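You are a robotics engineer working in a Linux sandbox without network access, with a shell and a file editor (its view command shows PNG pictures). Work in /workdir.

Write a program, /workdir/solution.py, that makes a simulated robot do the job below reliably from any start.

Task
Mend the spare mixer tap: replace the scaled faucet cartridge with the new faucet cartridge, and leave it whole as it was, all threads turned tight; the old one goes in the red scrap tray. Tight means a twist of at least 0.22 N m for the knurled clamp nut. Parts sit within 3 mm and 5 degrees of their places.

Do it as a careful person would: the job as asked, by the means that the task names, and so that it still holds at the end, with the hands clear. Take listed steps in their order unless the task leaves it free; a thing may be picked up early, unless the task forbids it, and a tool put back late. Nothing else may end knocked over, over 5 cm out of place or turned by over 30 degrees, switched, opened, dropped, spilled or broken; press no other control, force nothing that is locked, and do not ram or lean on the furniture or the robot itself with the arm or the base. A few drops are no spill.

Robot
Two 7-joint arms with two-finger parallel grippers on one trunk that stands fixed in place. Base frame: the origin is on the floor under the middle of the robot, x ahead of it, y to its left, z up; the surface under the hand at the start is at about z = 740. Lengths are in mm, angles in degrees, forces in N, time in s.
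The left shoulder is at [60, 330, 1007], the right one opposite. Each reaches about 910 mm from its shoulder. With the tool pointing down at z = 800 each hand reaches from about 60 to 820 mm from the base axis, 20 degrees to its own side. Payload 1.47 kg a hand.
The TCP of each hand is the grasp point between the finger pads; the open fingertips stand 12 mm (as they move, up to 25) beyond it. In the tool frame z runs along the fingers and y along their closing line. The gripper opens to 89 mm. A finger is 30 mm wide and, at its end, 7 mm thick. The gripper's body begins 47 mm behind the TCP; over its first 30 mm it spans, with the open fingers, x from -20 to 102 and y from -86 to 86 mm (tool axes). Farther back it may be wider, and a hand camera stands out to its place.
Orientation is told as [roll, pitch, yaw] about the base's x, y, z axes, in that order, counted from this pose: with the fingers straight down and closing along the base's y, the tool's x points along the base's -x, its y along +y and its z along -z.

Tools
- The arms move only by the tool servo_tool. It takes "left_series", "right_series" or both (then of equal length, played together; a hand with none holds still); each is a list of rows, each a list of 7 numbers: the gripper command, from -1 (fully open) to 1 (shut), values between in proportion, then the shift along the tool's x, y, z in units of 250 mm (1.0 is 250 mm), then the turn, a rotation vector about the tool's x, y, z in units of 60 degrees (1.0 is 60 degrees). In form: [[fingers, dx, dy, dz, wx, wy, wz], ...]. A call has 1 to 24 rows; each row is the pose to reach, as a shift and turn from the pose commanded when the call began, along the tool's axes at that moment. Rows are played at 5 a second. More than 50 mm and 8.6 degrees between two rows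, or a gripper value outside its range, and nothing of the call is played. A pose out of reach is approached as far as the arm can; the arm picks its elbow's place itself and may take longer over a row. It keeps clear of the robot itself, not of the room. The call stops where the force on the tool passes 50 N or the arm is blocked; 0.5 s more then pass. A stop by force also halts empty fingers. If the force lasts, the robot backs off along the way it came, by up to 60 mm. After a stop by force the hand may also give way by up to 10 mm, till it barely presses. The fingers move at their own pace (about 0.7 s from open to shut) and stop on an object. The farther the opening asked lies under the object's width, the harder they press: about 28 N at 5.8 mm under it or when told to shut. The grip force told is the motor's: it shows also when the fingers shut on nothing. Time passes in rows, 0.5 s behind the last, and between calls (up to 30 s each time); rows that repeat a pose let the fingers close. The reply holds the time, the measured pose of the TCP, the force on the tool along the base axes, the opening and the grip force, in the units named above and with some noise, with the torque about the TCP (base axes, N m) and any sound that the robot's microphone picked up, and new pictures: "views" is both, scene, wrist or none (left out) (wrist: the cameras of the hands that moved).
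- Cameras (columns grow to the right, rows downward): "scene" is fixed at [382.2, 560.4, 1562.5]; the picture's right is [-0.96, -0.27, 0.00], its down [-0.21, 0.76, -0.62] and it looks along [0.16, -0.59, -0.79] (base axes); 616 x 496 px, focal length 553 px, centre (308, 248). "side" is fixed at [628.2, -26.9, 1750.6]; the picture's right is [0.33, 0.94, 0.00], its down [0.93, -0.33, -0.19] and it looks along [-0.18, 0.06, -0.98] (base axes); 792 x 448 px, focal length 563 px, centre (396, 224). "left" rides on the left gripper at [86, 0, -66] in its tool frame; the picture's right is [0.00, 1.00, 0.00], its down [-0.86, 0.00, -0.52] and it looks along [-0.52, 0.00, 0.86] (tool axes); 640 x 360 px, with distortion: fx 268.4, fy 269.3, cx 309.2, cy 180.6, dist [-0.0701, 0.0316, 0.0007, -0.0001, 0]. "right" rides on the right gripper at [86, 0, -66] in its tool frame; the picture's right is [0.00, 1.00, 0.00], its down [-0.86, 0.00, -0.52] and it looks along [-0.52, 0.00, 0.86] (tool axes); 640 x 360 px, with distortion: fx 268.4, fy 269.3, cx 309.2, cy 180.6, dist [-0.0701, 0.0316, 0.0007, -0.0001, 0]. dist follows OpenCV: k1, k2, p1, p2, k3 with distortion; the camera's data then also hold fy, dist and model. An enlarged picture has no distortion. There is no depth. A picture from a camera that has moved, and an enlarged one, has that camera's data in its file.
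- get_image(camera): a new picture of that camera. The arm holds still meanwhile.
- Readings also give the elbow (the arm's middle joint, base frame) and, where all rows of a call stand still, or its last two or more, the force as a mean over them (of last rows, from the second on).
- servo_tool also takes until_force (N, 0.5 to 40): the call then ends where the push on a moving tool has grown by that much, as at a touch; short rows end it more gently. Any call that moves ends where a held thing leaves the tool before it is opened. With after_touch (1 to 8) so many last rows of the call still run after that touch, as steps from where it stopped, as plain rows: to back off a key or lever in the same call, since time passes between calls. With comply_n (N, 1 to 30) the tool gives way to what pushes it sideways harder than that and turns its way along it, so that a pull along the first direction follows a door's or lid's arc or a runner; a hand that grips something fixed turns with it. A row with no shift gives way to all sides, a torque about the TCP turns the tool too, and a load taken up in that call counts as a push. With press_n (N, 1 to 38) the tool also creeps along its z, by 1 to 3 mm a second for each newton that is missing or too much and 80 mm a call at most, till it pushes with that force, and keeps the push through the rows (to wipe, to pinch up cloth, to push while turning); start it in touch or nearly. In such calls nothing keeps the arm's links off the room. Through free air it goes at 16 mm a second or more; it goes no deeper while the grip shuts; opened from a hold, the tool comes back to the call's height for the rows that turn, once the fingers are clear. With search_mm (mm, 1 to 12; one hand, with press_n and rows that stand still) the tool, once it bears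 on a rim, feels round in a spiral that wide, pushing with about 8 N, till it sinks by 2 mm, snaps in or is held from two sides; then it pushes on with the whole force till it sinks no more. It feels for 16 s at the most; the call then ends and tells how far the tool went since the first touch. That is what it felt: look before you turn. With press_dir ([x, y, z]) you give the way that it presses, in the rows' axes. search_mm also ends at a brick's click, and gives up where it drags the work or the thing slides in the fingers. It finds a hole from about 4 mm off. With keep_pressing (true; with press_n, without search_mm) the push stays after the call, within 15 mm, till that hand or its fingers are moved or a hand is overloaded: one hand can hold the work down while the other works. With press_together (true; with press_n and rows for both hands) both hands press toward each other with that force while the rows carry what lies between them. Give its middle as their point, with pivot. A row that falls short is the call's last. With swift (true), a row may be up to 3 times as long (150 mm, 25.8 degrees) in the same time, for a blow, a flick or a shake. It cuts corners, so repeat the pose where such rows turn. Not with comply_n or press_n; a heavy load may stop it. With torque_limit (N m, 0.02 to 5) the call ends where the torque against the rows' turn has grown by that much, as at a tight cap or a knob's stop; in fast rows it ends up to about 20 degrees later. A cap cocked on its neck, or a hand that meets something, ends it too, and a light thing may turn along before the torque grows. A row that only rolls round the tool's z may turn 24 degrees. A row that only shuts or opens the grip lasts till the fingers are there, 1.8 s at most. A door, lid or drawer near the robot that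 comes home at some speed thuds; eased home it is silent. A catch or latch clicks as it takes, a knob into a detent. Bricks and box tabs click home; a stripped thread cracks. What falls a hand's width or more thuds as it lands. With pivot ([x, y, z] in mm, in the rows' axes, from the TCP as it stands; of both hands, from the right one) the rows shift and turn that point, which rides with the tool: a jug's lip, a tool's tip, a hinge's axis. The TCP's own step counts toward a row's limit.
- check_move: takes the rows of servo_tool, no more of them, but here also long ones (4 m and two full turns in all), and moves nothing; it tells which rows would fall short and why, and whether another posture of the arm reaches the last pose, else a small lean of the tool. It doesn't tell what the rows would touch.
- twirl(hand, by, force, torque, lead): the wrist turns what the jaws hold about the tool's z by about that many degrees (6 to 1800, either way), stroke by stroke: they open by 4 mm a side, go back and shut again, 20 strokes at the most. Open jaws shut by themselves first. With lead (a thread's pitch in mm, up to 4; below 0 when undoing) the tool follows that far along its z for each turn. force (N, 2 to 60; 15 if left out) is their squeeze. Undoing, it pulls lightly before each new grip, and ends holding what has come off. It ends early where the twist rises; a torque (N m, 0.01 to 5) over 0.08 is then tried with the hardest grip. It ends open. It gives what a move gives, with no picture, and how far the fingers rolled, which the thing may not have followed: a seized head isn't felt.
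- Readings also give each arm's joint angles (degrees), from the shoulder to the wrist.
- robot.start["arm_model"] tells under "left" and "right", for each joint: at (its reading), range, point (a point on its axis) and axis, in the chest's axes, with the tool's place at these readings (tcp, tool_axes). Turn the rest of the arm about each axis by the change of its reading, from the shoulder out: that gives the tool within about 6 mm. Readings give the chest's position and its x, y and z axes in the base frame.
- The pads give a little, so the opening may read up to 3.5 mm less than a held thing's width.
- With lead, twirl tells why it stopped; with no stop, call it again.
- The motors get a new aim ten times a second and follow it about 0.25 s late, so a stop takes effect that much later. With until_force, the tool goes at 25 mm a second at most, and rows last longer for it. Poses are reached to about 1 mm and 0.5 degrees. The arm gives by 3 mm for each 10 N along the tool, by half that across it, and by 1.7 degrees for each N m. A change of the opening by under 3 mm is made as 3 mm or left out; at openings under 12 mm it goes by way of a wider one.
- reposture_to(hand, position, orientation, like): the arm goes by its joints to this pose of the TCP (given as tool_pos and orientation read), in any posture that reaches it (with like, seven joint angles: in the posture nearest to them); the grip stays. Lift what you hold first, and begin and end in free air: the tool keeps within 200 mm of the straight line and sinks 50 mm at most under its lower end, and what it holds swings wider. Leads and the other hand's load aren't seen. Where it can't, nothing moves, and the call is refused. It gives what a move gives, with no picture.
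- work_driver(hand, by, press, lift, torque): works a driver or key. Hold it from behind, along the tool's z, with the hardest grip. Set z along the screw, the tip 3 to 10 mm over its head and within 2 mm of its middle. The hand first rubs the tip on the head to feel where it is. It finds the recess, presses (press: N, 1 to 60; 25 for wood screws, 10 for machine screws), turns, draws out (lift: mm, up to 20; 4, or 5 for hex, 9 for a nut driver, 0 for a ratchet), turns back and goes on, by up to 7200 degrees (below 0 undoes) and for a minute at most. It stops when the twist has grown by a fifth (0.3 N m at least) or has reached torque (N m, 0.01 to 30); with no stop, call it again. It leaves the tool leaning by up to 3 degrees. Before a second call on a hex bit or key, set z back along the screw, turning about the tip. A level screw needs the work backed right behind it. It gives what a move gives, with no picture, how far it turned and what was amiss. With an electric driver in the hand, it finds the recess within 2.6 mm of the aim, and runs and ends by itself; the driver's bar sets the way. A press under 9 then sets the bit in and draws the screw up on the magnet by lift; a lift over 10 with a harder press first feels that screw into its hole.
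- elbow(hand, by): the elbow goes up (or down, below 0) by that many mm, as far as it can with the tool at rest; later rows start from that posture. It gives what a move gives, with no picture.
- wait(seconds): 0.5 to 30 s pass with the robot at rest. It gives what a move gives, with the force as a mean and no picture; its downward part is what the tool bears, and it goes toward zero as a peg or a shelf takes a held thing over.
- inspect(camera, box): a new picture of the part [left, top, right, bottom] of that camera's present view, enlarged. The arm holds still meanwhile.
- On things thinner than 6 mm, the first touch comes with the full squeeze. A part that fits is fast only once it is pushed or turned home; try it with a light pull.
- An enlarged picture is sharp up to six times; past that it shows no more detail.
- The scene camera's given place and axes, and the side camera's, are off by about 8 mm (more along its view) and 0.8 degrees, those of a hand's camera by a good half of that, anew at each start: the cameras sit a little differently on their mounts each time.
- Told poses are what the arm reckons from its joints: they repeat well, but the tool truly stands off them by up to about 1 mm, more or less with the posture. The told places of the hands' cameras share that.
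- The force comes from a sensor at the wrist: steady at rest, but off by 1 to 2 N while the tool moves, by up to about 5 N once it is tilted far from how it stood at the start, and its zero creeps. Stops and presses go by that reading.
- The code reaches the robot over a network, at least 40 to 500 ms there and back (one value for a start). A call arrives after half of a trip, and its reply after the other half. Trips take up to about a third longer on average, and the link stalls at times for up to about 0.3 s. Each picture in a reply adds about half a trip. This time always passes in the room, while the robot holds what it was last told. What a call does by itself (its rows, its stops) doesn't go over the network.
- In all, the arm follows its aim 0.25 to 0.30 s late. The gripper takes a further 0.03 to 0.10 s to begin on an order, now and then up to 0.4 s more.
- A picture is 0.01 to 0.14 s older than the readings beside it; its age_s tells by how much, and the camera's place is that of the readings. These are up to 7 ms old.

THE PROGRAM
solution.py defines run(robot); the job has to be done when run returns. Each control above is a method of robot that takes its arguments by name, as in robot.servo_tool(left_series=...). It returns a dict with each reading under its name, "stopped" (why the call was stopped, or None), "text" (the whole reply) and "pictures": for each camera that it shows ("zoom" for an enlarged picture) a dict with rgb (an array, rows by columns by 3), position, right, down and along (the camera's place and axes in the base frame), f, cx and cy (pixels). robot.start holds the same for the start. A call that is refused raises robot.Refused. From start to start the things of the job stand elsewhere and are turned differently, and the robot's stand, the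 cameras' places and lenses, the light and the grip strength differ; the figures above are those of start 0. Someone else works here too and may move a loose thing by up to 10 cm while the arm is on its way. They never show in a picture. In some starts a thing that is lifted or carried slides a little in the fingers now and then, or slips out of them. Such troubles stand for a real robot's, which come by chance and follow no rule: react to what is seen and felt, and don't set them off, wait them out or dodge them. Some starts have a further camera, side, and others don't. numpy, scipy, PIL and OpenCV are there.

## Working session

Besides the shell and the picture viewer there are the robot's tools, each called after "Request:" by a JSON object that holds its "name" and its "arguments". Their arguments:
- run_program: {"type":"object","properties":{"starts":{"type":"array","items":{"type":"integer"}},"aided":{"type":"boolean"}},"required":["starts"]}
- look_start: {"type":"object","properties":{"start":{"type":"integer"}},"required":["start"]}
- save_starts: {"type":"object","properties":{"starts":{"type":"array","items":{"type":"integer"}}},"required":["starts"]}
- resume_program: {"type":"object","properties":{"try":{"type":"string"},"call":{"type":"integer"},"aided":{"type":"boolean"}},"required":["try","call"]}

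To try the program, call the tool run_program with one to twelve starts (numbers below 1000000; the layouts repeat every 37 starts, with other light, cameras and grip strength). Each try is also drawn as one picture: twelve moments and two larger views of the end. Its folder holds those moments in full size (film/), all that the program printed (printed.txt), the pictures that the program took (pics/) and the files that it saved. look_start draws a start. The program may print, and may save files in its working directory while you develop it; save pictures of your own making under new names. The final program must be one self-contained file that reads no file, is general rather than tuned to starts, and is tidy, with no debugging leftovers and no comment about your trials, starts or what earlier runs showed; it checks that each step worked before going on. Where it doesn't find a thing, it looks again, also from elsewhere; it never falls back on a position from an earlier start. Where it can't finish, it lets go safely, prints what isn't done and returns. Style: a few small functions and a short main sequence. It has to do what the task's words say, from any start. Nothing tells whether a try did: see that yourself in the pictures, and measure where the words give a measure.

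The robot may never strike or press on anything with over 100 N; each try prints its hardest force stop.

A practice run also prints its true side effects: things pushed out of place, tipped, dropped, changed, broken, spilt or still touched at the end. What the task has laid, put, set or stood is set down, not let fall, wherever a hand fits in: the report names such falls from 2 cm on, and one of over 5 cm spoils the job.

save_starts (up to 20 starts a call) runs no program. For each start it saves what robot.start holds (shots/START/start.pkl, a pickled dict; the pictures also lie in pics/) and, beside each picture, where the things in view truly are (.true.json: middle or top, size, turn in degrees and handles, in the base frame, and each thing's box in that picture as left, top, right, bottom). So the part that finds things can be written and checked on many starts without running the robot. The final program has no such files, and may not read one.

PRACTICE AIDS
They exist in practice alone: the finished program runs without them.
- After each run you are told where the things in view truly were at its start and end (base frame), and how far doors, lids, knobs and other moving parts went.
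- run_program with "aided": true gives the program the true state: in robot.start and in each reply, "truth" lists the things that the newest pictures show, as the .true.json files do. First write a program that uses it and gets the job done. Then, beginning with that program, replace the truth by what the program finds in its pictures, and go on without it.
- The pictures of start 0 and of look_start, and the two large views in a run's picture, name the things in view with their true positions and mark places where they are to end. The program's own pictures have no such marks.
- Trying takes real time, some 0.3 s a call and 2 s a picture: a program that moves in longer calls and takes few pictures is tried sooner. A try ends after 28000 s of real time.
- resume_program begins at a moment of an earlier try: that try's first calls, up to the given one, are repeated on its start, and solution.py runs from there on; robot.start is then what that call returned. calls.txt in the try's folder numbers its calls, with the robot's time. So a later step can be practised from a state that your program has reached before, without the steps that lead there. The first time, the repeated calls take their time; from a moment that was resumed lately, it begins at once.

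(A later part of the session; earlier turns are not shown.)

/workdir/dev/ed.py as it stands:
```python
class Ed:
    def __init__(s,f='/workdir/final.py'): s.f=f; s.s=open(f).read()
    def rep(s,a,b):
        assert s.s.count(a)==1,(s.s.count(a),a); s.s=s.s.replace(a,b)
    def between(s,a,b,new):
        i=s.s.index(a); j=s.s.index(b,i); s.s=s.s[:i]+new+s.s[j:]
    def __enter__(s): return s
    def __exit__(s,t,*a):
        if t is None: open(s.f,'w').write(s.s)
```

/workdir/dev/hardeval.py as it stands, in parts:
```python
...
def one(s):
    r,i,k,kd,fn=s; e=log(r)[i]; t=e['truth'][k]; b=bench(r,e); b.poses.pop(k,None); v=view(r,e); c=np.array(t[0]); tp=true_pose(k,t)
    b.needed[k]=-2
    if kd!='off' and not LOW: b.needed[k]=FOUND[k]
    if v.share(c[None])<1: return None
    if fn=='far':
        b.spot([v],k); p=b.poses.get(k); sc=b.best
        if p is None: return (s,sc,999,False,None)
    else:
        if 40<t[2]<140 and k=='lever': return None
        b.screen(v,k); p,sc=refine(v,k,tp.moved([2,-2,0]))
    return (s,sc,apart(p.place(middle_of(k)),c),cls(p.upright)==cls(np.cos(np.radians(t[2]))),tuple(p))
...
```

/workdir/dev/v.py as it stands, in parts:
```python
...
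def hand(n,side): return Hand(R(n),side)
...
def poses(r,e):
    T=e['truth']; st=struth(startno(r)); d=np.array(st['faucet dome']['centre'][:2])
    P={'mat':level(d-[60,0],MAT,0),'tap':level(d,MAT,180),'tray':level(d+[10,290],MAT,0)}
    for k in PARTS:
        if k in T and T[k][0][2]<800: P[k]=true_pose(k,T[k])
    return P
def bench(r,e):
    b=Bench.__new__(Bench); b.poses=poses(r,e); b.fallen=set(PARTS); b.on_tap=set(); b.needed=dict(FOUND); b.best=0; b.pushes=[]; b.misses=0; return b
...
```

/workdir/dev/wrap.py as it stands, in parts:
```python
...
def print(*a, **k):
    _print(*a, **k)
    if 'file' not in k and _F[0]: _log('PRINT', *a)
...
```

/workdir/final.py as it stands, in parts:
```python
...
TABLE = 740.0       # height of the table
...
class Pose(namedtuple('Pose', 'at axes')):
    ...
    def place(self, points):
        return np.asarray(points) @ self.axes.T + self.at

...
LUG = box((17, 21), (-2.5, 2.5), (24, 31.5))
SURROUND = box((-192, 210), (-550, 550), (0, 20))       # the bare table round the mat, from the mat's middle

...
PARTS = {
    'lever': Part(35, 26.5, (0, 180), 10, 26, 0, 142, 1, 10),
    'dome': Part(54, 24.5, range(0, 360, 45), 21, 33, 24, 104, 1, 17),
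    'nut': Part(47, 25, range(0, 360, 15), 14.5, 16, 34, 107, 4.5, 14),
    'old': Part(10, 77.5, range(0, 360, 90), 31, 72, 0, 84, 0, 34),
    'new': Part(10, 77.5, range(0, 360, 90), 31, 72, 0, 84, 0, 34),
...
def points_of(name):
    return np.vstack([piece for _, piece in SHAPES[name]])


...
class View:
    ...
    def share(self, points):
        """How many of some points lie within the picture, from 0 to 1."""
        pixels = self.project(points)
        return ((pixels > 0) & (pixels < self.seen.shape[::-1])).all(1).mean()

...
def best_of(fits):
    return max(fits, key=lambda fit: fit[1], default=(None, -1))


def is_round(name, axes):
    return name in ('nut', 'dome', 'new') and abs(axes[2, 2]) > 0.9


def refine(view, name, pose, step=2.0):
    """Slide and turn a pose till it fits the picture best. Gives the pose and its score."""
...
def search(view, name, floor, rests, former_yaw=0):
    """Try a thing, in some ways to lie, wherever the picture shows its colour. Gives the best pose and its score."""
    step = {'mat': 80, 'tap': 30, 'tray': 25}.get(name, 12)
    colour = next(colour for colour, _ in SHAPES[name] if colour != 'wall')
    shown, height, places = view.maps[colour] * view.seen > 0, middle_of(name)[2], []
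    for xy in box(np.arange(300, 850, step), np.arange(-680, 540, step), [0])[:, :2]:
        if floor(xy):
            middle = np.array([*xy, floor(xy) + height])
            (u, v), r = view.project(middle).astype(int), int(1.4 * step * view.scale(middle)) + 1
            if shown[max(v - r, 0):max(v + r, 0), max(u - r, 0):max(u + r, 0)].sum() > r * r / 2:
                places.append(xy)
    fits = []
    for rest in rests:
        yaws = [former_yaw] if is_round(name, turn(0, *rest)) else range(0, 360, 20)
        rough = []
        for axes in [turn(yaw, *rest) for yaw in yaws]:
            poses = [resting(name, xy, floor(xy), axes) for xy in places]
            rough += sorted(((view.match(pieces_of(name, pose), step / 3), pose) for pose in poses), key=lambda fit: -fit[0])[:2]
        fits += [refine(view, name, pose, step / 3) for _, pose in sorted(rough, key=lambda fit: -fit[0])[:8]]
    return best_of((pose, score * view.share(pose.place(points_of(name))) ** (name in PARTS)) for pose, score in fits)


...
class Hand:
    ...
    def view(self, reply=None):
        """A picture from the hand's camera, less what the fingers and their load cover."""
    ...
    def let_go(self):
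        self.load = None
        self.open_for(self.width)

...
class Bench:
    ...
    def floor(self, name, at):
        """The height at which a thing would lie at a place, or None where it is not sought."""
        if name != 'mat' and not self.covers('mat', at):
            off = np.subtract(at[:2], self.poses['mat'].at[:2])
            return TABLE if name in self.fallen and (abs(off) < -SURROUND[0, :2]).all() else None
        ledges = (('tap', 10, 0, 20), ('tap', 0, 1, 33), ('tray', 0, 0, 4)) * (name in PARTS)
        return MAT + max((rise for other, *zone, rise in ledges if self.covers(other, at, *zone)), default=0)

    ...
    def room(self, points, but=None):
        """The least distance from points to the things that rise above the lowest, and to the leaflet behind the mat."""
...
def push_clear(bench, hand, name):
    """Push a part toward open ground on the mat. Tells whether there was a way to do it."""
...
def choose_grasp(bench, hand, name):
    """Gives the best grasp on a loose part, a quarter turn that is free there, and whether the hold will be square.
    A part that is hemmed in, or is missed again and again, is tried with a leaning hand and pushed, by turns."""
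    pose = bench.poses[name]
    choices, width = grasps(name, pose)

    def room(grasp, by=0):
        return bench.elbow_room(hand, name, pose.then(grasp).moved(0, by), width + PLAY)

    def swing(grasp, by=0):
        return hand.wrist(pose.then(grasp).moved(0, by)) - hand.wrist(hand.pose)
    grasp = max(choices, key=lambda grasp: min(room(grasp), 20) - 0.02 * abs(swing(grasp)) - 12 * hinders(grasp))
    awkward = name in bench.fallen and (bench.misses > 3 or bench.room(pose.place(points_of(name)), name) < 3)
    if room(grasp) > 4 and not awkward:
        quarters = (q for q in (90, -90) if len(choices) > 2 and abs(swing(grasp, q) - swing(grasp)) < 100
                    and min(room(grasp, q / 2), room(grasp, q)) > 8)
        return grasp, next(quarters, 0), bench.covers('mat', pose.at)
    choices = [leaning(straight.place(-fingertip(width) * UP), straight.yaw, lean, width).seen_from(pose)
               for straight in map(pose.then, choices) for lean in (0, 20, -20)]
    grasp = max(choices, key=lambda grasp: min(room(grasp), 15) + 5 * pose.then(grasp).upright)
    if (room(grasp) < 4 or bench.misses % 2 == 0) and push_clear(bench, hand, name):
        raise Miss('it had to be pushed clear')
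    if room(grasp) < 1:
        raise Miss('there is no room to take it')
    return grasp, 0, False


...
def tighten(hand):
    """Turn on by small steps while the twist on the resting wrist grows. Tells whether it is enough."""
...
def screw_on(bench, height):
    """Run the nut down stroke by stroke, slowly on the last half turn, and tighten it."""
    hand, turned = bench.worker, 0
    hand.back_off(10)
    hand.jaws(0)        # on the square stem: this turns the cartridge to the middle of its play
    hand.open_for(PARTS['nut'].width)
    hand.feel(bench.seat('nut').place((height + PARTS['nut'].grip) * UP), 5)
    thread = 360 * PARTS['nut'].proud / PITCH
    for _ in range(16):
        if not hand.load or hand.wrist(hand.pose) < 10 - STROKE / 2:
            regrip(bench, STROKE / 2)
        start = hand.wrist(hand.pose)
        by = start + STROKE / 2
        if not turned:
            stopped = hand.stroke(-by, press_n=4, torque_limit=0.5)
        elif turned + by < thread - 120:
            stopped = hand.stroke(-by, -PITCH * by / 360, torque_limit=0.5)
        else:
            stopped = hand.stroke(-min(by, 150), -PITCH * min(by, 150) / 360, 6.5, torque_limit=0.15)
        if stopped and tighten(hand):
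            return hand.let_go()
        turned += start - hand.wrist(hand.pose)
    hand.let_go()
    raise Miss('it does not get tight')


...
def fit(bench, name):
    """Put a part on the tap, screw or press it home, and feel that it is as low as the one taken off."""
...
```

View /workdir/tmp/m.png

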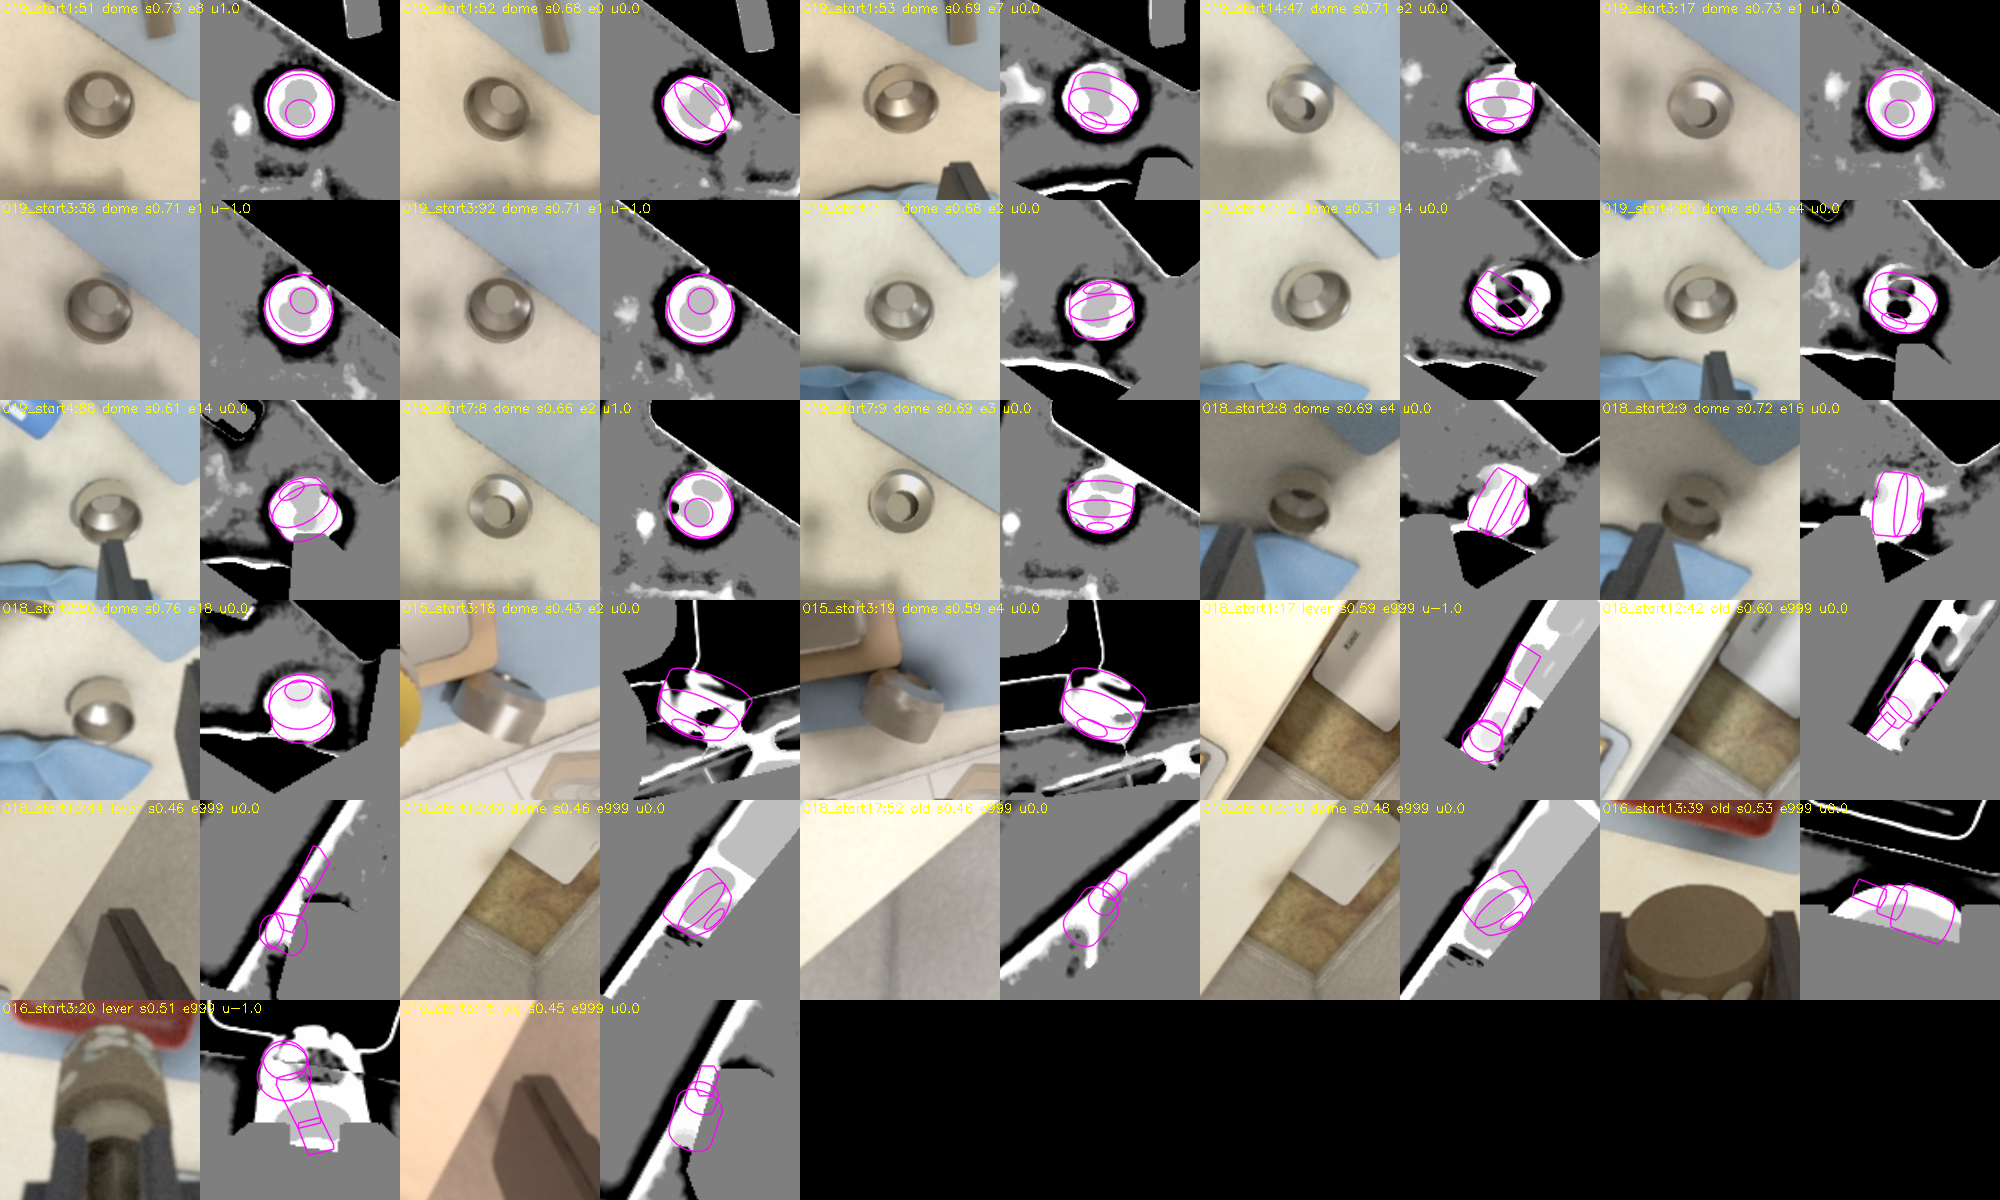

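```bash
cd /workdir/dev && export OMP_NUM_THREADS=1 && cat > e2.py <<'EOF'
from ed import *
with Ed() as e:
    e.rep("(-550, 550), (0, 20))","(-550, 490), (0, 20))")
    e.rep('''            off = np.subtract(at[:2], self.poses['mat'].at[:2])
            return TABLE if name in self.fallen and (abs(off) < -SURROUND[0, :2]).all() else None
''','''            low, high = (self.poses['mat'].at + SURROUND[[0, -1]])[:, :2]
            return TABLE if name in self.fallen and (low < at[:2]).all() and (at[:2] < high - 15).all() else None
''')
    e.rep('''        fits += [refine(view, name, pose, step / 3) for _, pose in sorted(rough, key=lambda fit: -fit[0])[:8]]
    return best_of((pose, score * view.share(pose.place(points_of(name))) ** (name in PARTS)) for pose, score in fits)
''','''        odds = 0.9 if name in ('nut', 'dome') and len(yaws) > 1 else 1      # these seldom stay on their side
        for _, pose in sorted(rough, key=lambda fit: -fit[0])[:8]:
            pose, score = refine(view, name, pose, step / 3)
            fits.append((pose, score * odds * view.share(pose.place(points_of(name))) ** (name in PARTS)))
    return best_of(fits)
''')
    e.rep('''    if (room(grasp) < 4 or bench.misses % 2 == 0) and push_clear(bench, hand, name):''','''    if (room(grasp) < max(1, 5 - bench.misses) or bench.misses % 2 == 0) and push_clear(bench, hand, name):''')
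EOF
python e2.py; sed -i "s/b.spot(\[v\],k); p=b.poses.get(k); sc=b.best/b.spot([v],k); p=b.poses.get(k); sc=v.match(pieces_of(k,p)) if p else b.best/" hardeval.py; time python off2.py | grep -v lever; time python hardeval.py t3 on,by,mat dome,nut; python - <<'EOF'
from hardeval import *
import glob,os
for f in sorted(glob.glob('../tmp/*.pkl'),key=os.path.getmtime)[-6:]: print(f)
EOF
```

```text
66 103
   dome pos 1:51[180]0.73/8/1 1:52[180]0.68/10/1 1:53[180]0.68/4/-1 14:47[8]0.70/6/-1 3:17[0]0.73/1/1 3:38[180]0.71/1/-1 3:92[180]0.71/1/-1 4:11[180]0.65/10/1 4:12[180]0.28/4/-1 4:86[180]0.40/2/-1 4:88[180]0.58/4/-1 7:8[0]0.66/2/1 7:9[0]0.67/1/1 2:8[180]0.67/11/1 2:9[180]0.70/8/-1 2:50[180]0.73/7/-1 3:18[95]0.39/2/0 3:19[95]0.53/4/0 | neg [0.26 0.23 0.23 0.22 0.21 0.2  0.19]
   nut pos 0:10[180]0.69/1/-1 0:12[180]0.71/0/-1 0:16[180]0.67/1/-1 0:89[180]0.58/2/-1 1:10[0]0.78/4/1 | neg [-1 -1 -1 -1 -1 -1 -1]
   old pos 14:12[0]0.56/3/1 14:13[0]0.51/9/1 18:17[90]0.68/3/0 | neg [0.54 0.36 0.29 0.29 0.23 0.2  0.19]
   new pos 17:7[90]0.57/7/0 17:8[90]0.69/6/0 17:13[90]0.69/6/0 17:18[90]0.64/7/0 4:86[90]0.62/3/0 4:87[90]0.62/2/0 4:88[90]0.62/2/0 4:89[90]0.61/2/0 4:90[90]0.57/1/0 13:68[103]0.54/27/0 13:69[103]0.53/8/0 13:70[103]0.66/10/0 13:79[103]0.37/25/0 13:82[103]0.64/7/0 | neg [0.31 0.31 0.3  0.29 0.28 0.23 0.23]
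dome  by  far  n 21 good   3 +way   3 wrong   2 none  16 score good [0.55 0.58] err 3.2 bad [0.54 0.5  0.47 0.46]
dome  by  near n  8 good   6 +way   6 wrong   2 none   0 score good [0.13 0.37] err 5.0 bad [0.35 0.3 ]
dome  mat far  n 29 good  27 +way  27 wrong   0 none   2 score good [0.59 0.66] err 2.3 bad [0.45 0.44]
dome  mat near n 65 good  62 +way  62 wrong   3 none   0 score good [0.42 0.58] err 2.1 bad [0.41 0.36 0.33]
dome  on  far  n 23 good   8 +way   8 wrong   1 none  14 score good [0.51 0.61] err 1.1 bad [0.5  0.47 0.47 0.41]
dome  on  near n  7 good   7 +way   7 wrong   0 none   0 score good [0.2  0.42] err 1.1 bad []
nut   by  far  n 17 good  15 +way  10 wrong   1 none   1 score good [0.53 0.67] err 2.6 bad [0.45 0.36]
nut   by  near n 10 good   8 +way   8 wrong   2 none   0 score good [0.62 0.8 ] err 3.1 bad [0.54 0.5 ]
nut   mat far  n 30 good  30 +way  30 wrong   0 none   0 score good [0.7  0.75] err 1.4 bad []
nut   mat near n 68 good  68 +way  68 wrong   0 none   0 score good [0.7  0.74] err 1.5 bad []
nut   on  far  n 27 good  23 +way  22 wrong   0 none   4 score good [0.54 0.69] err 2.2 bad [0. 0. 0. 0.]
nut   on  near n 24 good  24 +way  24 wrong   0 none   0 score good [0.72 0.81] err 2.8 bad []
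../tmp/base.pkl
../tmp/v1.pkl
../tmp/v2.pkl
../tmp/off.pkl
../tmp/t3.pkl
real	1m36.874s
user	3m9.868s
sys	0m0.963s

real	1m8.855s
user	2m13.828s
sys	0m1.248s
```

```bash
cd /workdir/dev && export OMP_NUM_THREADS=1 && python - <<'EOF'
from hardeval import *
A={r[0]:r for r in pickle.load(open('../tmp/v2.pkl','rb'))}; B={r[0]:r for r in pickle.load(open('../tmp/t3.pkl','rb'))}
n=0
for s in B:
    if s in A:
        n+=1; a,b=A[s],B[s]
        if (a[2]<8)!=(b[2]<8) or a[3]!=b[3]: print(s[0][-11:],s[1:],'old %.2f %.0f %s new %.2f %.0f %s'%(a[1],a[2],a[3],b[1],b[2],b[3]), log(s[0])[s[1]]['truth'][s[2]][2])
print(n)
print([(s[0][-11:],s[1],round(B[s][1],2),round(B[s][2]),round(log(s[0])[s[1]]['truth'][s[2]][2])) for s in B if s[2]=='dome' and s[3]!='mat' and s[4]=='far'])
EOF
```

```text
/013_start2 (27, 'nut', 'by', 'far') old 0.48 9 True new 0.46 2 False 135
018_start12 (62, 'dome', 'by', 'far') old 0.48 6 True new 0.43 999 False 127
018_start12 (63, 'dome', 'by', 'far') old 0.49 6 True new 0.44 999 False 127
018_start13 (60, 'dome', 'by', 'far') old 0.53 3 True new 0.47 999 False 92
018_start13 (61, 'dome', 'mat', 'far') old 0.50 3 True new 0.45 999 False 90
/018_start5 (62, 'dome', 'by', 'far') old 0.51 7 False new 0.46 999 False 139
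/018_start5 (64, 'dome', 'by', 'far') old 0.50 8 False new 0.45 999 False 139
/018_start8 (50, 'dome', 'by', 'far') old 0.53 5 True new 0.50 155 False 117
/018_start9 (43, 'dome', 'by', 'far') old 0.48 5 False new 0.43 999 False 141
/018_start9 (47, 'dome', 'by', 'far') old 0.49 6 False new 0.45 999 False 141
329
[('/012_start4', 47, np.float64(0.26), 999, 21), ('/012_start4', 48, np.float64(0.27), 999, 21), ('/012_start4', 49, np.float64(0.19), 999, 21), ('/012_start4', 57, np.float64(0.26), 999, 21), ('/012_start4', 63, np.float64(0.28), 999, 21), ('/012_start9', 15, 0.58, 2, 0), ('/013_start9', 5, np.float64(0.19), 999, 2), ('/013_start9', 6, np.float64(0.17), 999, 2), ('/015_start3', 19, 0.59, 4, 95), ('/018_start1', 8, np.float64(0.47), 999, 15), ('/018_start1', 9, 0.5, 9, 15), ('/018_start1', 20, np.float64(0.3), 999, 15), ('/018_start1', 24, np.float64(0.31), 999, 15), ('/018_start1', 25, np.float64(0.47), 999, 15), ('/018_start1', 26, np.float64(0.3), 999, 15), ('/018_start1', 28, 0.51, 7, 15), ('/018_start1', 29, np.float64(0.3), 999, 15), ('/018_start1', 30, 0.51, 7, 15), ('018_start12', 62, np.float64(0.43), 999, 127), ('018_start12', 63, np.float64(0.44), 999, 127), ('018_start12', 64, 0.54, 8, 127), ('018_start12', 65, np.float64(0.41), 999, 127), ('018_start13', 57, 0.55, 3, 92), ('018_start13', 60, np.float64(0.47), 999, 92), ('/018_start3', 19, 0.65, 1, 0), ('/018_start3', 20, 0.6, 1, 0), ('/018_start3', 31, np.float64(0.23), 999, 0), ('/018_start3', 32, np.float64(0.15), 999, 0), ('/018_start3', 34, 0.68, 1, 0), ('/018_start5', 61, np.float64(0.43), 999, 139), ('/018_start5', 62, np.float64(0.46), 999, 139), ('/018_start5', 64, np.float64(0.45), 999, 139), ('/018_start6', 25, 0.66, 1, 0), ('/018_start6', 26, np.float64(0.41), 999, 0), ('/018_start6', 27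, 0.62, 1, 0), ('/018_start8', 50, 0.5, 155, 117), ('/018_start8', 51, 0.58, 3, 117), ('/018_start9', 29, np.float64(0.41), 999, 141), ('/018_start9', 31, np.float64(0.42), 999, 141), ('/018_start9', 33, np.float64(0.44), 999, 141), ('/018_start9', 34, np.float64(0.43), 999, 141), ('/018_start9', 43, np.float64(0.43), 999, 141), ('/018_start9', 47, np.float64(0.45), 999, 141), ('/018_start9', 59, np.float64(0.43), 999, 141)]
```

```bash
cd /workdir/dev && export OMP_NUM_THREADS=1 && cat > e3.py <<'EOF'
from ed import *
with Ed() as e:
    e.rep('''        odds = 0.9 if name in ('nut', 'dome') and len(yaws) > 1 else 1      # these seldom stay on their side
        for _, pose in sorted(rough, key=lambda fit: -fit[0])[:8]:
            pose, score = refine(view, name, pose, step / 3)
            fits.append((pose, score * odds * view.share(pose.place(points_of(name))) ** (name in PARTS)))
    return best_of(fits)
''','''        fits += [refine(view, name, pose, step / 3) for _, pose in sorted(rough, key=lambda fit: -fit[0])[:8]]
    fits = [(pose, score * view.share(pose.place(points_of(name))) ** (name in PARTS)) for pose, score in fits]
    return max(fits, key=lambda fit: fit[1] + 0.04 * is_round(name, fit[0].axes), default=(None, -1))
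''')
    e.rep('''    """Try a thing, in some ways to lie, wherever the picture shows its colour. Gives the best pose and its score."""''',
    '''    """Try a thing, in some ways to lie, wherever the picture shows its colour. Gives the best pose and its score.
    In doubt, a round part is taken to lie flat."""''')
EOF
python e3.py; cat sim.py | head -30; cat all.py
```

```text
"""Crude kinematic world with drawn pictures, to catch logic errors before a slow run."""
import sys, time; sys.path.insert(0,'/workdir'); sys.path.insert(0,'/workdir/dev')
from u import *
import final
COL=dict(plate=(140,135,128),mat=(110,130,150),wood=(190,135,105),any=(140,135,128),red=(190,40,40),wall=(120,118,112),metal=(140,135,128),hole=(100,118,138),bore=(100,118,138),brass=(200,150,40),khaki=(150,130,95),blue=(50,80,160),white=(190,190,195),stack=(140,135,128),dark=(20,20,20))
class Sim:
    show=False
    class Refused(Exception): pass
    def __init__(s,n,troubles=()):
        st=shot(n); T=struth(n); d=np.array(T['faucet dome']['centre'][:2]); c=T['new faucet cartridge']
        s.P={'mat':level(d-[60,0],MAT,0),'tap':level(d,MAT,180),'tray':level(d+[10,290],MAT,0),'new':level(c['centre'],MAT,c['yaw']+90)}
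        for k in('old','nut','dome','lever'): s.P[k]=s.seat(k)
        s.H={k:hpose(stool(st,k)) for k in('left','right')}; s.gap={'left':89,'right':89}; s.held={'left':None,'right':None}
        s.pic=st['pictures']; s.t=0; s.turned=1100; s.j2={'left':-20,'right':-20}; s.text=''; s.calls=0; s.pics=0; s.troubles=list(troubles); s.fz=0; s.mz=0
        s.start=s.reply(); s.start['pictures']={k:s.render(k) for k in s.H}
    def seat(s,k): return s.P['tap'].then(level((0,0),PARTS[k].seat,180*(k in('old','new'))))
    def reply(s,stopped=None):
        r=dict(time=s.t,stopped=stopped,text=s.text); s.text=''
        for k,h in s.H.items():
            y,p,ro=Rotation.from_matrix(h.axes).as_euler('ZYX',degrees=True)
            r.update({k+'_tool_pos':list(h.at.round(1)),k+'_orientation':[-ro,-p,wrap(y-180)],k+'_force':[0,0,s.fz],k+'_moment':[0,0,s.mz],k+'_finger_gap':s.gap[k],k+'_gripper_force':0,k+'_joint angles':[0,s.j2[k],0,0,0,0,0]})
        return r
    def render(s,k):
        p=dict(s.pic[k]); h=s.H[k]; A=h.axes@FL
        p.update(position=h.place([86,0,66]),right=A@[0,1,0],down=A@[-.857,0,-.515],along=A@[-.515,0,.857],dist=[0]*5,rgb=np.full((360,640,3),(200,190,180),np.uint8))
        v=View(p); im=p['rgb']; things=[]
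        for n,q in s.P.items():
            pcs=pieces_of(n,q)
            if n=='tap': pcs=pcs[:4]
            if n=='new':
import sim; sim.VERBOSE=False
for n in range(20): sim.main(n)
```

```bash
cd /workdir/dev && export OMP_NUM_THREADS=1 && cat > e4.py <<'EOF'
from ed import *
with Ed() as e:
    e.rep('''        if stopped and tighten(hand):
            return hand.let_go()
''','''        if stopped and tighten(hand):
            print(f'The nut is tight at {hand.twist:.2f} N m.')
            return hand.let_go()
''')
EOF
python e4.py; (python sim.py 3 "[('drop','lever',20,0,40,(560,-560),-8)]" | tail -8) & (python sim.py 5 "[]" | tail -5); wait; cd ..; cp final.py dev/final_run020.py; cat final.py dev/wrap.py > solution.py; python -m pyflakes final.py 2>/dev/null
```

```text
380s cpu 10 fit nut [ -0.  -0. 107.] right
433s cpu 10 fit dome [ -0.   0. 104.] right
475s cpu 11 fit lever [ -0.  -0. 142.] right
The tap is mended.
5 t 480 cpu 11 calls 229 pics 37 turned 1095 [('new', [0.0, 0.0, 0.0], 0), ('lever', [-0.1, -0.0, 0.0], 0)] old [0. 0. 4.]
remove lever: it is not on the tap
remove lever: cannot see the lever
remove lever: it is not on the tap
remove lever: cannot see the lever
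remove lever: it is not on the tap
remove lever: cannot see the lever
Stopped: 15 tries have failed. Not done: remove lever, remove dome, remove nut, scrap old, fit new, fit nut, fit dome, fit lever
3 t 530 cpu 34 calls 166 pics 100 turned 1100 [('new', [-117.0, -222.0, -84.0], 92), ('lever', [532.4, -583.2, -144.0], -140)] old [ -10. -290.   84.]
```

```bash
cd /workdir/dev && export OMP_NUM_THREADS=1 && (python sim.py 3 "[('drop','lever',20,0,40,(-60,-440),-8)]" | tail -8) & (cd /workdir/dev; OMP_NUM_THREADS=1 python sim.py 6 "[('drop','nut',20,1,40,(-100,-470),-8)]" | tail -8); wait
```

```text
286s cpu 11 fit new [-0. -0. 84.] left
HIT right [ 558.02112957 -440.04297949  772.85      ] 8.0
The nut is tight at 0.45 N m.
536s cpu 16 fit nut [  0.   0. 107.] left
589s cpu 16 fit dome [  0.   0. 104.] left
628s cpu 17 fit lever [ -0.  -0. 142.] left
The tap is mended.
6 t 634 cpu 17 calls 283 pics 47 turned 1095 [('new', [-0.0, -0.0, 0.0], 0), ('lever', [-0.1, -0.0, 0.0], 0)] old [0. 0. 4.]
280s cpu 14 fit new [-0. -0. 84.] right
The nut is tight at 0.45 N m.
372s cpu 15 fit nut [ -0.  -0. 107.] right
426s cpu 15 fit dome [  0.   0. 104.] right
HIT right [ 577.304982   -627.37303151  778.91287546] 8.0
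497s cpu 22 fit lever [  0.  -0. 142.] right
The tap is mended.
3 t 502 cpu 22 calls 234 pics 42 turned 1095 [('new', [-0.0, -0.0, 0.0], 0), ('lever', [0.0, -0.0, 0.0], 0)] old [0. 0. 4.]
```

Request:
{"name": "run_program", "arguments": {"starts": [600,641,682,723,764,805,852,893,935,976,1018,1062], "aided": false}}

```text
start 600: the program ran to its end; ended at 533 s after 294 calls; force stops 0; side effects: none; picture: runs/020_start600/film.png
truly, at the start (base frame, mm): new faucet cartridge middle [520.0, -196.0, 784.0], turned 6.0 degrees; faucet dome middle [608.0, -20.0, 869.0], turned -90.0 degrees; spare faucet lever middle [574.0, -20.0, 906.0], turned -90.0 degrees; scrap top [618.0, 270.0, 752.0], turned -90.0 degrees; spare mixer tap middle [573.0, -20.0, 807.0], turned -90.0 degrees; faucet board middle [548.0, -20.0, 744.0], turned -90.0 degrees; red scrap tray middle [618.0, 270.0, 760.0], turned -90.0 degrees
truly, at the end (base frame, mm): new faucet cartridge middle [609.0, -21.0, 868.0], turned -91.0 degrees; faucet dome middle [608.0, -20.0, 869.0], turned -89.0 degrees; spare faucet lever middle [574.0, -20.0, 906.0], turned -91.0 degrees; scaled faucet cartridge middle [617.0, 269.0, 788.0], turned 114.0 degrees; scrap top [618.0, 270.0, 752.0], turned -90.0 degrees; red scrap tray middle [618.0, 270.0, 760.0], turned -90.0 degrees
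scrap old: the fingers are empty
The nut is tight at 0.56 N m.
The tap is mended.
time 533.1

start 641: the program ran to its end; ended at 535 s after 282 calls; force stops 0; side effects: none; picture: runs/020_start641/film.png
truly, at the start (base frame, mm): new faucet cartridge middle [605.0, -345.0, 784.0], turned 24.0 degrees; faucet dome middle [558.0, -170.0, 869.0], turned -90.0 degrees; spare faucet lever middle [524.0, -170.0, 906.0], turned -90.0 degrees; scaled faucet cartridge middle [559.0, -170.0, 868.0], turned -90.0 degrees; scrap top [568.0, 120.0, 752.0], turned -90.0 degrees; red scrap tray middle [568.0, 120.0, 760.0], turned -90.0 degrees; spare mixer tap middle [523.0, -170.0, 807.0], turned -90.0 degrees; faucet board middle [498.0, -170.0, 744.0], turned -90.0 degrees
truly, at the end (base frame, mm): new faucet cartridge middle [560.0, -170.0, 868.0], turned -89.0 degrees; faucet dome middle [559.0, -170.0, 869.0], turned -89.0 degrees; spare faucet lever middle [525.0, -170.0, 906.0], turned -89.0 degrees; scaled faucet cartridge middle [567.0, 119.0, 788.0], turned 11.0 degrees; scrap top [568.0, 120.0, 752.0], turned -90.0 degrees; faucet board middle [498.0, -170.0, 744.0], turned -90.0 degrees; spare mixer tap middle [524.0, -170.0, 807.0], turned -90.0 degrees
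remove lever: the fingers are empty
fit nut: the fingers are empty
The nut is tight at 0.64 N m.
The tap is mended.
time 534.9

start 682: the program ran to its end; ended at 479 s after 272 calls; force stops 0; side effects: none; picture: runs/020_start682/film.png
truly, at the start (base frame, mm): new faucet cartridge middle [640.0, -341.0, 784.0], turned 52.0 degrees; faucet dome middle [608.0, -120.0, 869.0], turned -90.0 degrees; spare faucet lever middle [574.0, -120.0, 906.0], turned -90.0 degrees; scrap top [618.0, 170.0, 752.0], turned -90.0 degrees; spare mixer tap middle [573.0, -120.0, 807.0], turned -90.0 degrees; faucet board middle [548.0, -120.0, 744.0], turned -90.0 degrees
truly, at the end (base frame, mm): new faucet cartridge middle [610.0, -119.0, 868.0], turned -90.0 degrees; faucet dome middle [609.0, -120.0, 869.0], turned -88.0 degrees; spare faucet lever middle [575.0, -119.0, 906.0], turned -91.0 degrees; scaled faucet cartridge middle [620.0, 169.0, 788.0], turned -76.0 degrees; scrap top [618.0, 170.0, 752.0], turned -90.0 degrees
The nut is tight at 0.51 N m.
The tap is mended.
time 479.0

start 723: the program ran to its end; ended at 525 s after 303 calls; force stops 0; side effects: none; picture: runs/020_start723/film.png
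truly, at the start (base frame, mm): new faucet cartridge middle [475.0, -211.0, 784.0], turned -79.0 degrees; faucet dome middle [558.0, -70.0, 869.0], turned -90.0 degrees; spare faucet lever middle [524.0, -70.0, 906.0], turned -90.0 degrees; scrap top [568.0, 220.0, 752.0], turned -90.0 degrees; spare mixer tap middle [523.0, -70.0, 807.0], turned -90.0 degrees; red scrap tray middle [568.0, 220.0, 760.0], turned -90.0 degrees; faucet board middle [498.0, -70.0, 744.0], turned -90.0 degrees
truly, at the end (base frame, mm): new faucet cartridge middle [560.0, -70.0, 868.0], turned -89.0 degrees; faucet dome middle [559.0, -70.0, 869.0], turned -91.0 degrees; spare faucet lever middle [525.0, -70.0, 906.0], turned -89.0 degrees; scaled faucet cartridge middle [570.0, 219.0, 788.0], turned -72.0 degrees; scrap top [568.0, 220.0, 752.0], turned -90.0 degrees; red scrap tray middle [568.0, 220.0, 760.0], turned -90.0 degrees
remove dome: the fingers are empty
The nut is tight at 0.52 N m.
The tap is mended.
time 525.0

start 764: the program ran to its end; ended at 490 s after 285 calls; force stops 0; side effects: none; picture: runs/020_start764/film.png
truly, at the start (base frame, mm): new faucet cartridge middle [656.0, -305.0, 784.0], turned 53.0 degrees; faucet dome middle [608.0, -70.0, 869.0], turned -90.0 degrees; spare faucet lever middle [574.0, -70.0, 906.0], turned -90.0 degrees; scrap top [618.0, 220.0, 752.0], turned -90.0 degrees; red scrap tray middle [618.0, 220.0, 760.0], turned -90.0 degrees
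truly, at the end (base frame, mm): new faucet cartridge middle [610.0, -70.0, 868.0], turned -89.0 degrees; faucet dome middle [608.0, -70.0, 869.0], turned -89.0 degrees; spare faucet lever middle [574.0, -70.0, 906.0], turned -89.0 degrees; scaled faucet cartridge middle [622.0, 221.0, 788.0], turned -70.0 degrees; scrap top [618.0, 220.0, 752.0], turned -90.0 degrees
remove dome: the fingers are empty
The nut is tight at 0.42 N m.
The tap is mended.
time 490.1

start 805: the program ran to its end; ended at 769 s after 360 calls; force stops 0; side effects: none; picture: runs/020_start805/film.png
truly, at the start (base frame, mm): new faucet cartridge middle [652.0, -299.0, 784.0], turned -108.0 degrees; faucet dome middle [658.0, -120.0, 869.0], turned -90.0 degrees; spare faucet lever middle [624.0, -120.0, 906.0], turned -90.0 degrees; scrap top [668.0, 170.0, 752.0], turned -90.0 degrees
truly, at the end (base frame, mm): new faucet cartridge middle [661.0, -119.0, 868.0], turned -89.0 degrees; knurled clamp nut middle [659.0, -120.0, 863.0], turned 103.0 degrees; faucet dome middle [659.0, -120.0, 869.0], turned -89.0 degrees; spare faucet lever middle [625.0, -120.0, 906.0], turned -89.0 degrees; scaled faucet cartridge middle [669.0, 173.0, 788.0], turned -74.0 degrees; scrap top [668.0, 170.0, 752.0], turned -90.0 degrees
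fit new: the fingers are empty
fit new: the fingers are empty
fit new: the fingers are empty
The nut is tight at 0.42 N m.
The tap is mended.
time 768.8

start 852: the program ran to its end; ended at 474 s after 243 calls; force stops 0; side effects: none; picture: runs/020_start852/film.png
truly, at the start (base frame, mm): new faucet cartridge middle [576.0, -382.0, 784.0], turned 80.0 degrees; faucet dome middle [558.0, -170.0, 869.0], turned -90.0 degrees; spare faucet lever middle [524.0, -170.0, 906.0], turned -90.0 degrees; scrap top [568.0, 120.0, 752.0], turned -90.0 degrees; red scrap tray middle [568.0, 120.0, 760.0], turned -90.0 degrees
truly, at the end (base frame, mm): new faucet cartridge middle [560.0, -169.0, 868.0], turned -89.0 degrees; faucet dome middle [559.0, -170.0, 869.0], turned -88.0 degrees; spare faucet lever middle [525.0, -170.0, 906.0], turned -89.0 degrees; scrap top [568.0, 120.0, 752.0], turned -90.0 degrees; faucet board middle [498.0, -170.0, 744.0], turned -90.0 degrees; spare mixer tap middle [524.0, -170.0, 807.0], turned -90.0 degrees
The nut is tight at 0.49 N m.
The tap is mended.
time 474.3

start 893: the program ran to its end; ended at 614 s after 297 calls; force stops 0; side effects: none; picture: runs/020_start893/film.png
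truly, at the start (base frame, mm): new faucet cartridge middle [622.0, -323.0, 784.0], turned 134.0 degrees; faucet dome middle [608.0, -120.0, 869.0], turned -90.0 degrees; spare faucet lever middle [574.0, -120.0, 906.0], turned -90.0 degrees; scrap top [618.0, 170.0, 752.0], turned -90.0 degrees
truly, at the end (base frame, mm): new faucet cartridge middle [610.0, -121.0, 868.0], turned -90.0 degrees; faucet dome middle [609.0, -120.0, 869.0], turned -90.0 degrees; spare faucet lever middle [574.0, -120.0, 906.0], turned -90.0 degrees; scaled faucet cartridge middle [621.0, 168.0, 788.0], turned -76.0 degrees; scrap top [618.0, 170.0, 752.0], turned -90.0 degrees
The nut is tight at 0.65 N m.
fit dome: it is not where it was
The tap is mended.
time 613.8

start 935: the program ran to its end; ended at 515 s after 260 calls; force stops 0; side effects: none; picture: runs/020_start935/film.png
truly, at the start (base frame, mm): new faucet cartridge middle [538.0, -145.0, 784.0], turned 1.0 degrees; faucet dome middle [658.0, 30.0, 869.0], turned -90.0 degrees; spare faucet lever middle [624.0, 30.0, 906.0], turned -90.0 degrees; scrap top [668.0, 320.0, 752.0], turned -90.0 degrees; faucet board middle [598.0, 30.0, 744.0], turned -90.0 degrees; spare mixer tap middle [623.0, 30.0, 807.0], turned -90.0 degrees
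truly, at the end (base frame, mm): new faucet cartridge middle [660.0, 30.0, 868.0], turned -90.0 degrees; faucet dome middle [658.0, 31.0, 869.0], turned -91.0 degrees; spare faucet lever middle [624.0, 30.0, 906.0], turned -89.0 degrees; scaled faucet cartridge middle [668.0, 318.0, 788.0], turned -151.0 degrees; scrap top [668.0, 320.0, 752.0], turned -90.0 degrees
The nut is tight at 0.46 N m.
The tap is mended.
time 514.8

start 976: the program ran to its end; ended at 560 s after 265 calls; force stops 0; side effects: none; picture: runs/020_start976/film.png
truly, at the start (base frame, mm): new faucet cartridge middle [653.0, -222.0, 784.0], turned 9.0 degrees; faucet dome middle [658.0, -70.0, 869.0], turned -90.0 degrees; spare faucet lever middle [624.0, -70.0, 906.0], turned -90.0 degrees; scrap top [668.0, 220.0, 752.0], turned -90.0 degrees; spare mixer tap middle [623.0, -70.0, 807.0], turned -90.0 degrees; faucet board middle [598.0, -70.0, 744.0], turned -90.0 degrees
truly, at the end (base frame, mm): new faucet cartridge middle [659.0, -70.0, 868.0], turned -90.0 degrees; faucet dome middle [658.0, -69.0, 869.0], turned -88.0 degrees; spare faucet lever middle [624.0, -69.0, 906.0], turned -90.0 degrees; scaled faucet cartridge middle [670.0, 221.0, 788.0], turned -70.0 degrees; scrap top [668.0, 220.0, 752.0], turned -90.0 degrees
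The nut is tight at 0.45 N m.
The tap is mended.
time 560.3

start 1018: the program ran to its end; ended at 508 s after 294 calls; force stops 0; side effects: none; picture: runs/020_start1018/film.png
truly, at the start (base frame, mm): new faucet cartridge middle [602.0, -176.0, 784.0], turned -140.0 degrees; faucet dome middle [658.0, 30.0, 869.0], turned -90.0 degrees; spare faucet lever middle [624.0, 30.0, 906.0], turned -90.0 degrees; scrap top [668.0, 320.0, 752.0], turned -90.0 degrees; faucet board middle [598.0, 30.0, 744.0], turned -90.0 degrees; spare mixer tap middle [623.0, 30.0, 807.0], turned -90.0 degrees
truly, at the end (base frame, mm): new faucet cartridge middle [660.0, 31.0, 868.0], turned -89.0 degrees; faucet dome middle [658.0, 31.0, 869.0], turned -90.0 degrees; spare faucet lever middle [624.0, 30.0, 906.0], turned -89.0 degrees; scaled faucet cartridge middle [668.0, 320.0, 788.0], turned -151.0 degrees; scrap top [668.0, 320.0, 752.0], turned -90.0 degrees
The nut is tight at 0.43 N m.
The tap is mended.
time 507.8

start 1062: the program ran to its end; ended at 491 s after 281 calls; force stops 0; side effects: none; picture: runs/020_start1062/film.png
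truly, at the start (base frame, mm): new faucet cartridge middle [562.0, -274.0, 784.0], turned 49.0 degrees; faucet dome middle [558.0, -20.0, 869.0], turned -90.0 degrees; spare faucet lever middle [524.0, -20.0, 906.0], turned -90.0 degrees; scrap top [568.0, 270.0, 752.0], turned -90.0 degrees; spare mixer tap middle [523.0, -20.0, 807.0], turned -90.0 degrees
truly, at the end (base frame, mm): new faucet cartridge middle [559.0, -20.0, 868.0], turned -89.0 degrees; faucet dome middle [558.0, -20.0, 869.0], turned -88.0 degrees; spare faucet lever middle [524.0, -20.0, 906.0], turned -90.0 degrees; scaled faucet cartridge middle [568.0, 271.0, 788.0], turned -156.0 degrees; scrap top [568.0, 270.0, 752.0], turned -90.0 degrees; red scrap tray middle [568.0, 270.0, 760.0], turned -90.0 degrees
The nut is tight at 0.55 N m.
The tap is mended.
time 491.4
```

```bash
cd /workdir && ls runs | grep ^020 && cat dev/chk.py && cd dev && OMP_NUM_THREADS=1 python chk.py 020
```

```text
020_start1018
020_start1062
020_start600
020_start641
020_start682
020_start723
020_start764
020_start805
020_start852
020_start893
020_start935
020_start976
import sys,re,glob
for f in sorted(glob.glob(f'/workdir/runs/{sys.argv[1]}_start*/trace.txt')):
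    L=open(f).read().split('\n')
    tw=[float(re.search(r' M \S+ \S+ (\S+)',l)[1]) for l in L if '/tighten' in l and ' M ' in l]
    tops=[l.split()[3:5] for l in L if '> feel_top' in l]
    snaps=sum('snap' in l for l in L if 'PRINT' not in l)
    F=max(max(abs(float(v)) for v in m.groups()) for l in L for m in [re.search(r' F (\S+) (\S+) (\S+)',l)] if m)
    print(f.split('/')[-2],'twist',tw[-1:], 'snaps',snaps,'maxF',F,' '.join(':'.join(t) for t in tops), 'cracks' if any('crack' in l for l in L) else '')
020_start1018 twist [0.43] snaps 3 maxF 26.0 lever:-0.1 dome:0.3 nut:0.4 old:0.0 new:-0.2 nut:5.0 nut:0.2 dome:1.2 dome:0.3 lever:0.9 lever:-0.1 
020_start1062 twist [0.55] snaps 2 maxF 27.2 lever:-0.7 dome:-0.1 nut:0.2 old:-0.5 new:-0.5 nut:4.7 nut:-0.1 dome:0.8 dome:-0.4 lever:0.8 lever:-0.5 
020_start600 twist [0.56] snaps 3 maxF 26.3 lever:0.2 dome:0.7 nut:0.8 old:0.2 new:0.0 nut:5.1 nut:0.6 dome:1.6 dome:0.1 lever:1.5 lever:0.2 
020_start641 twist [0.64] snaps 2 maxF 25.9 lever:-0.3 lever:6.7 dome:0.1 nut:0.2 old:-0.2 new:-0.3 nut:4.7 nut:0.2 dome:1.4 dome:0.3 lever:0.7 lever:-0.3 
020_start682 twist [0.51] snaps 2 maxF 27.4 lever:-0.6 dome:-0.4 nut:-0.1 old:-0.7 new:-0.7 nut:4.5 nut:0.1 dome:0.9 dome:-0.4 lever:0.5 lever:-0.7 
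020_start723 twist [0.52] snaps 2 maxF 26.3 lever:-0.3 dome:-0.0 dome:1.1 nut:0.2 old:-0.3 new:-0.1 nut:4.7 nut:0.3 dome:1.2 dome:0.1 lever:0.8 lever:-0.3 
020_start764 twist [0.42] snaps 2 maxF 25.8 lever:-1.6 dome:-1.2 dome:0.2 nut:-0.9 old:-1.4 new:-1.6 nut:3.7 nut:-0.8 dome:0.1 dome:-0.9 lever:-0.4 lever:-1.7 
020_start805 twist [0.42] snaps 2 maxF 26.7 lever:0.3 dome:0.6 nut:0.9 old:0.6 new:0.5 nut:5.4 nut:1.1 dome:2.1 dome:0.6 lever:1.3 lever:0.5 
020_start852 twist [0.49] snaps 2 maxF 26.9 lever:-0.5 dome:-0.0 nut:0.3 old:-0.3 new:-0.4 nut:4.8 nut:0.1 dome:1.2 dome:0.2 lever:0.7 lever:-0.6 
020_start893 twist [0.65] snaps 3 maxF 26.8 lever:-0.2 dome:0.1 nut:0.3 old:-0.2 new:-0.3 nut:4.9 nut:0.2 dome:1.3 dome:-0.1 lever:0.9 lever:-0.2 
020_start935 twist [0.46] snaps 2 maxF 26.1 lever:0.0 dome:0.2 nut:0.4 old:-0.2 new:0.1 nut:5.0 nut:0.7 dome:1.5 dome:0.3 lever:2.9 lever:0.0 
020_start976 twist [0.45] snaps 2 maxF 26.1 lever:-0.3 dome:-0.0 nut:0.2 old:-0.4 new:-0.2 nut:4.8 nut:0.2 dome:1.1 dome:0.2 lever:0.7 lever:-0.3 
```

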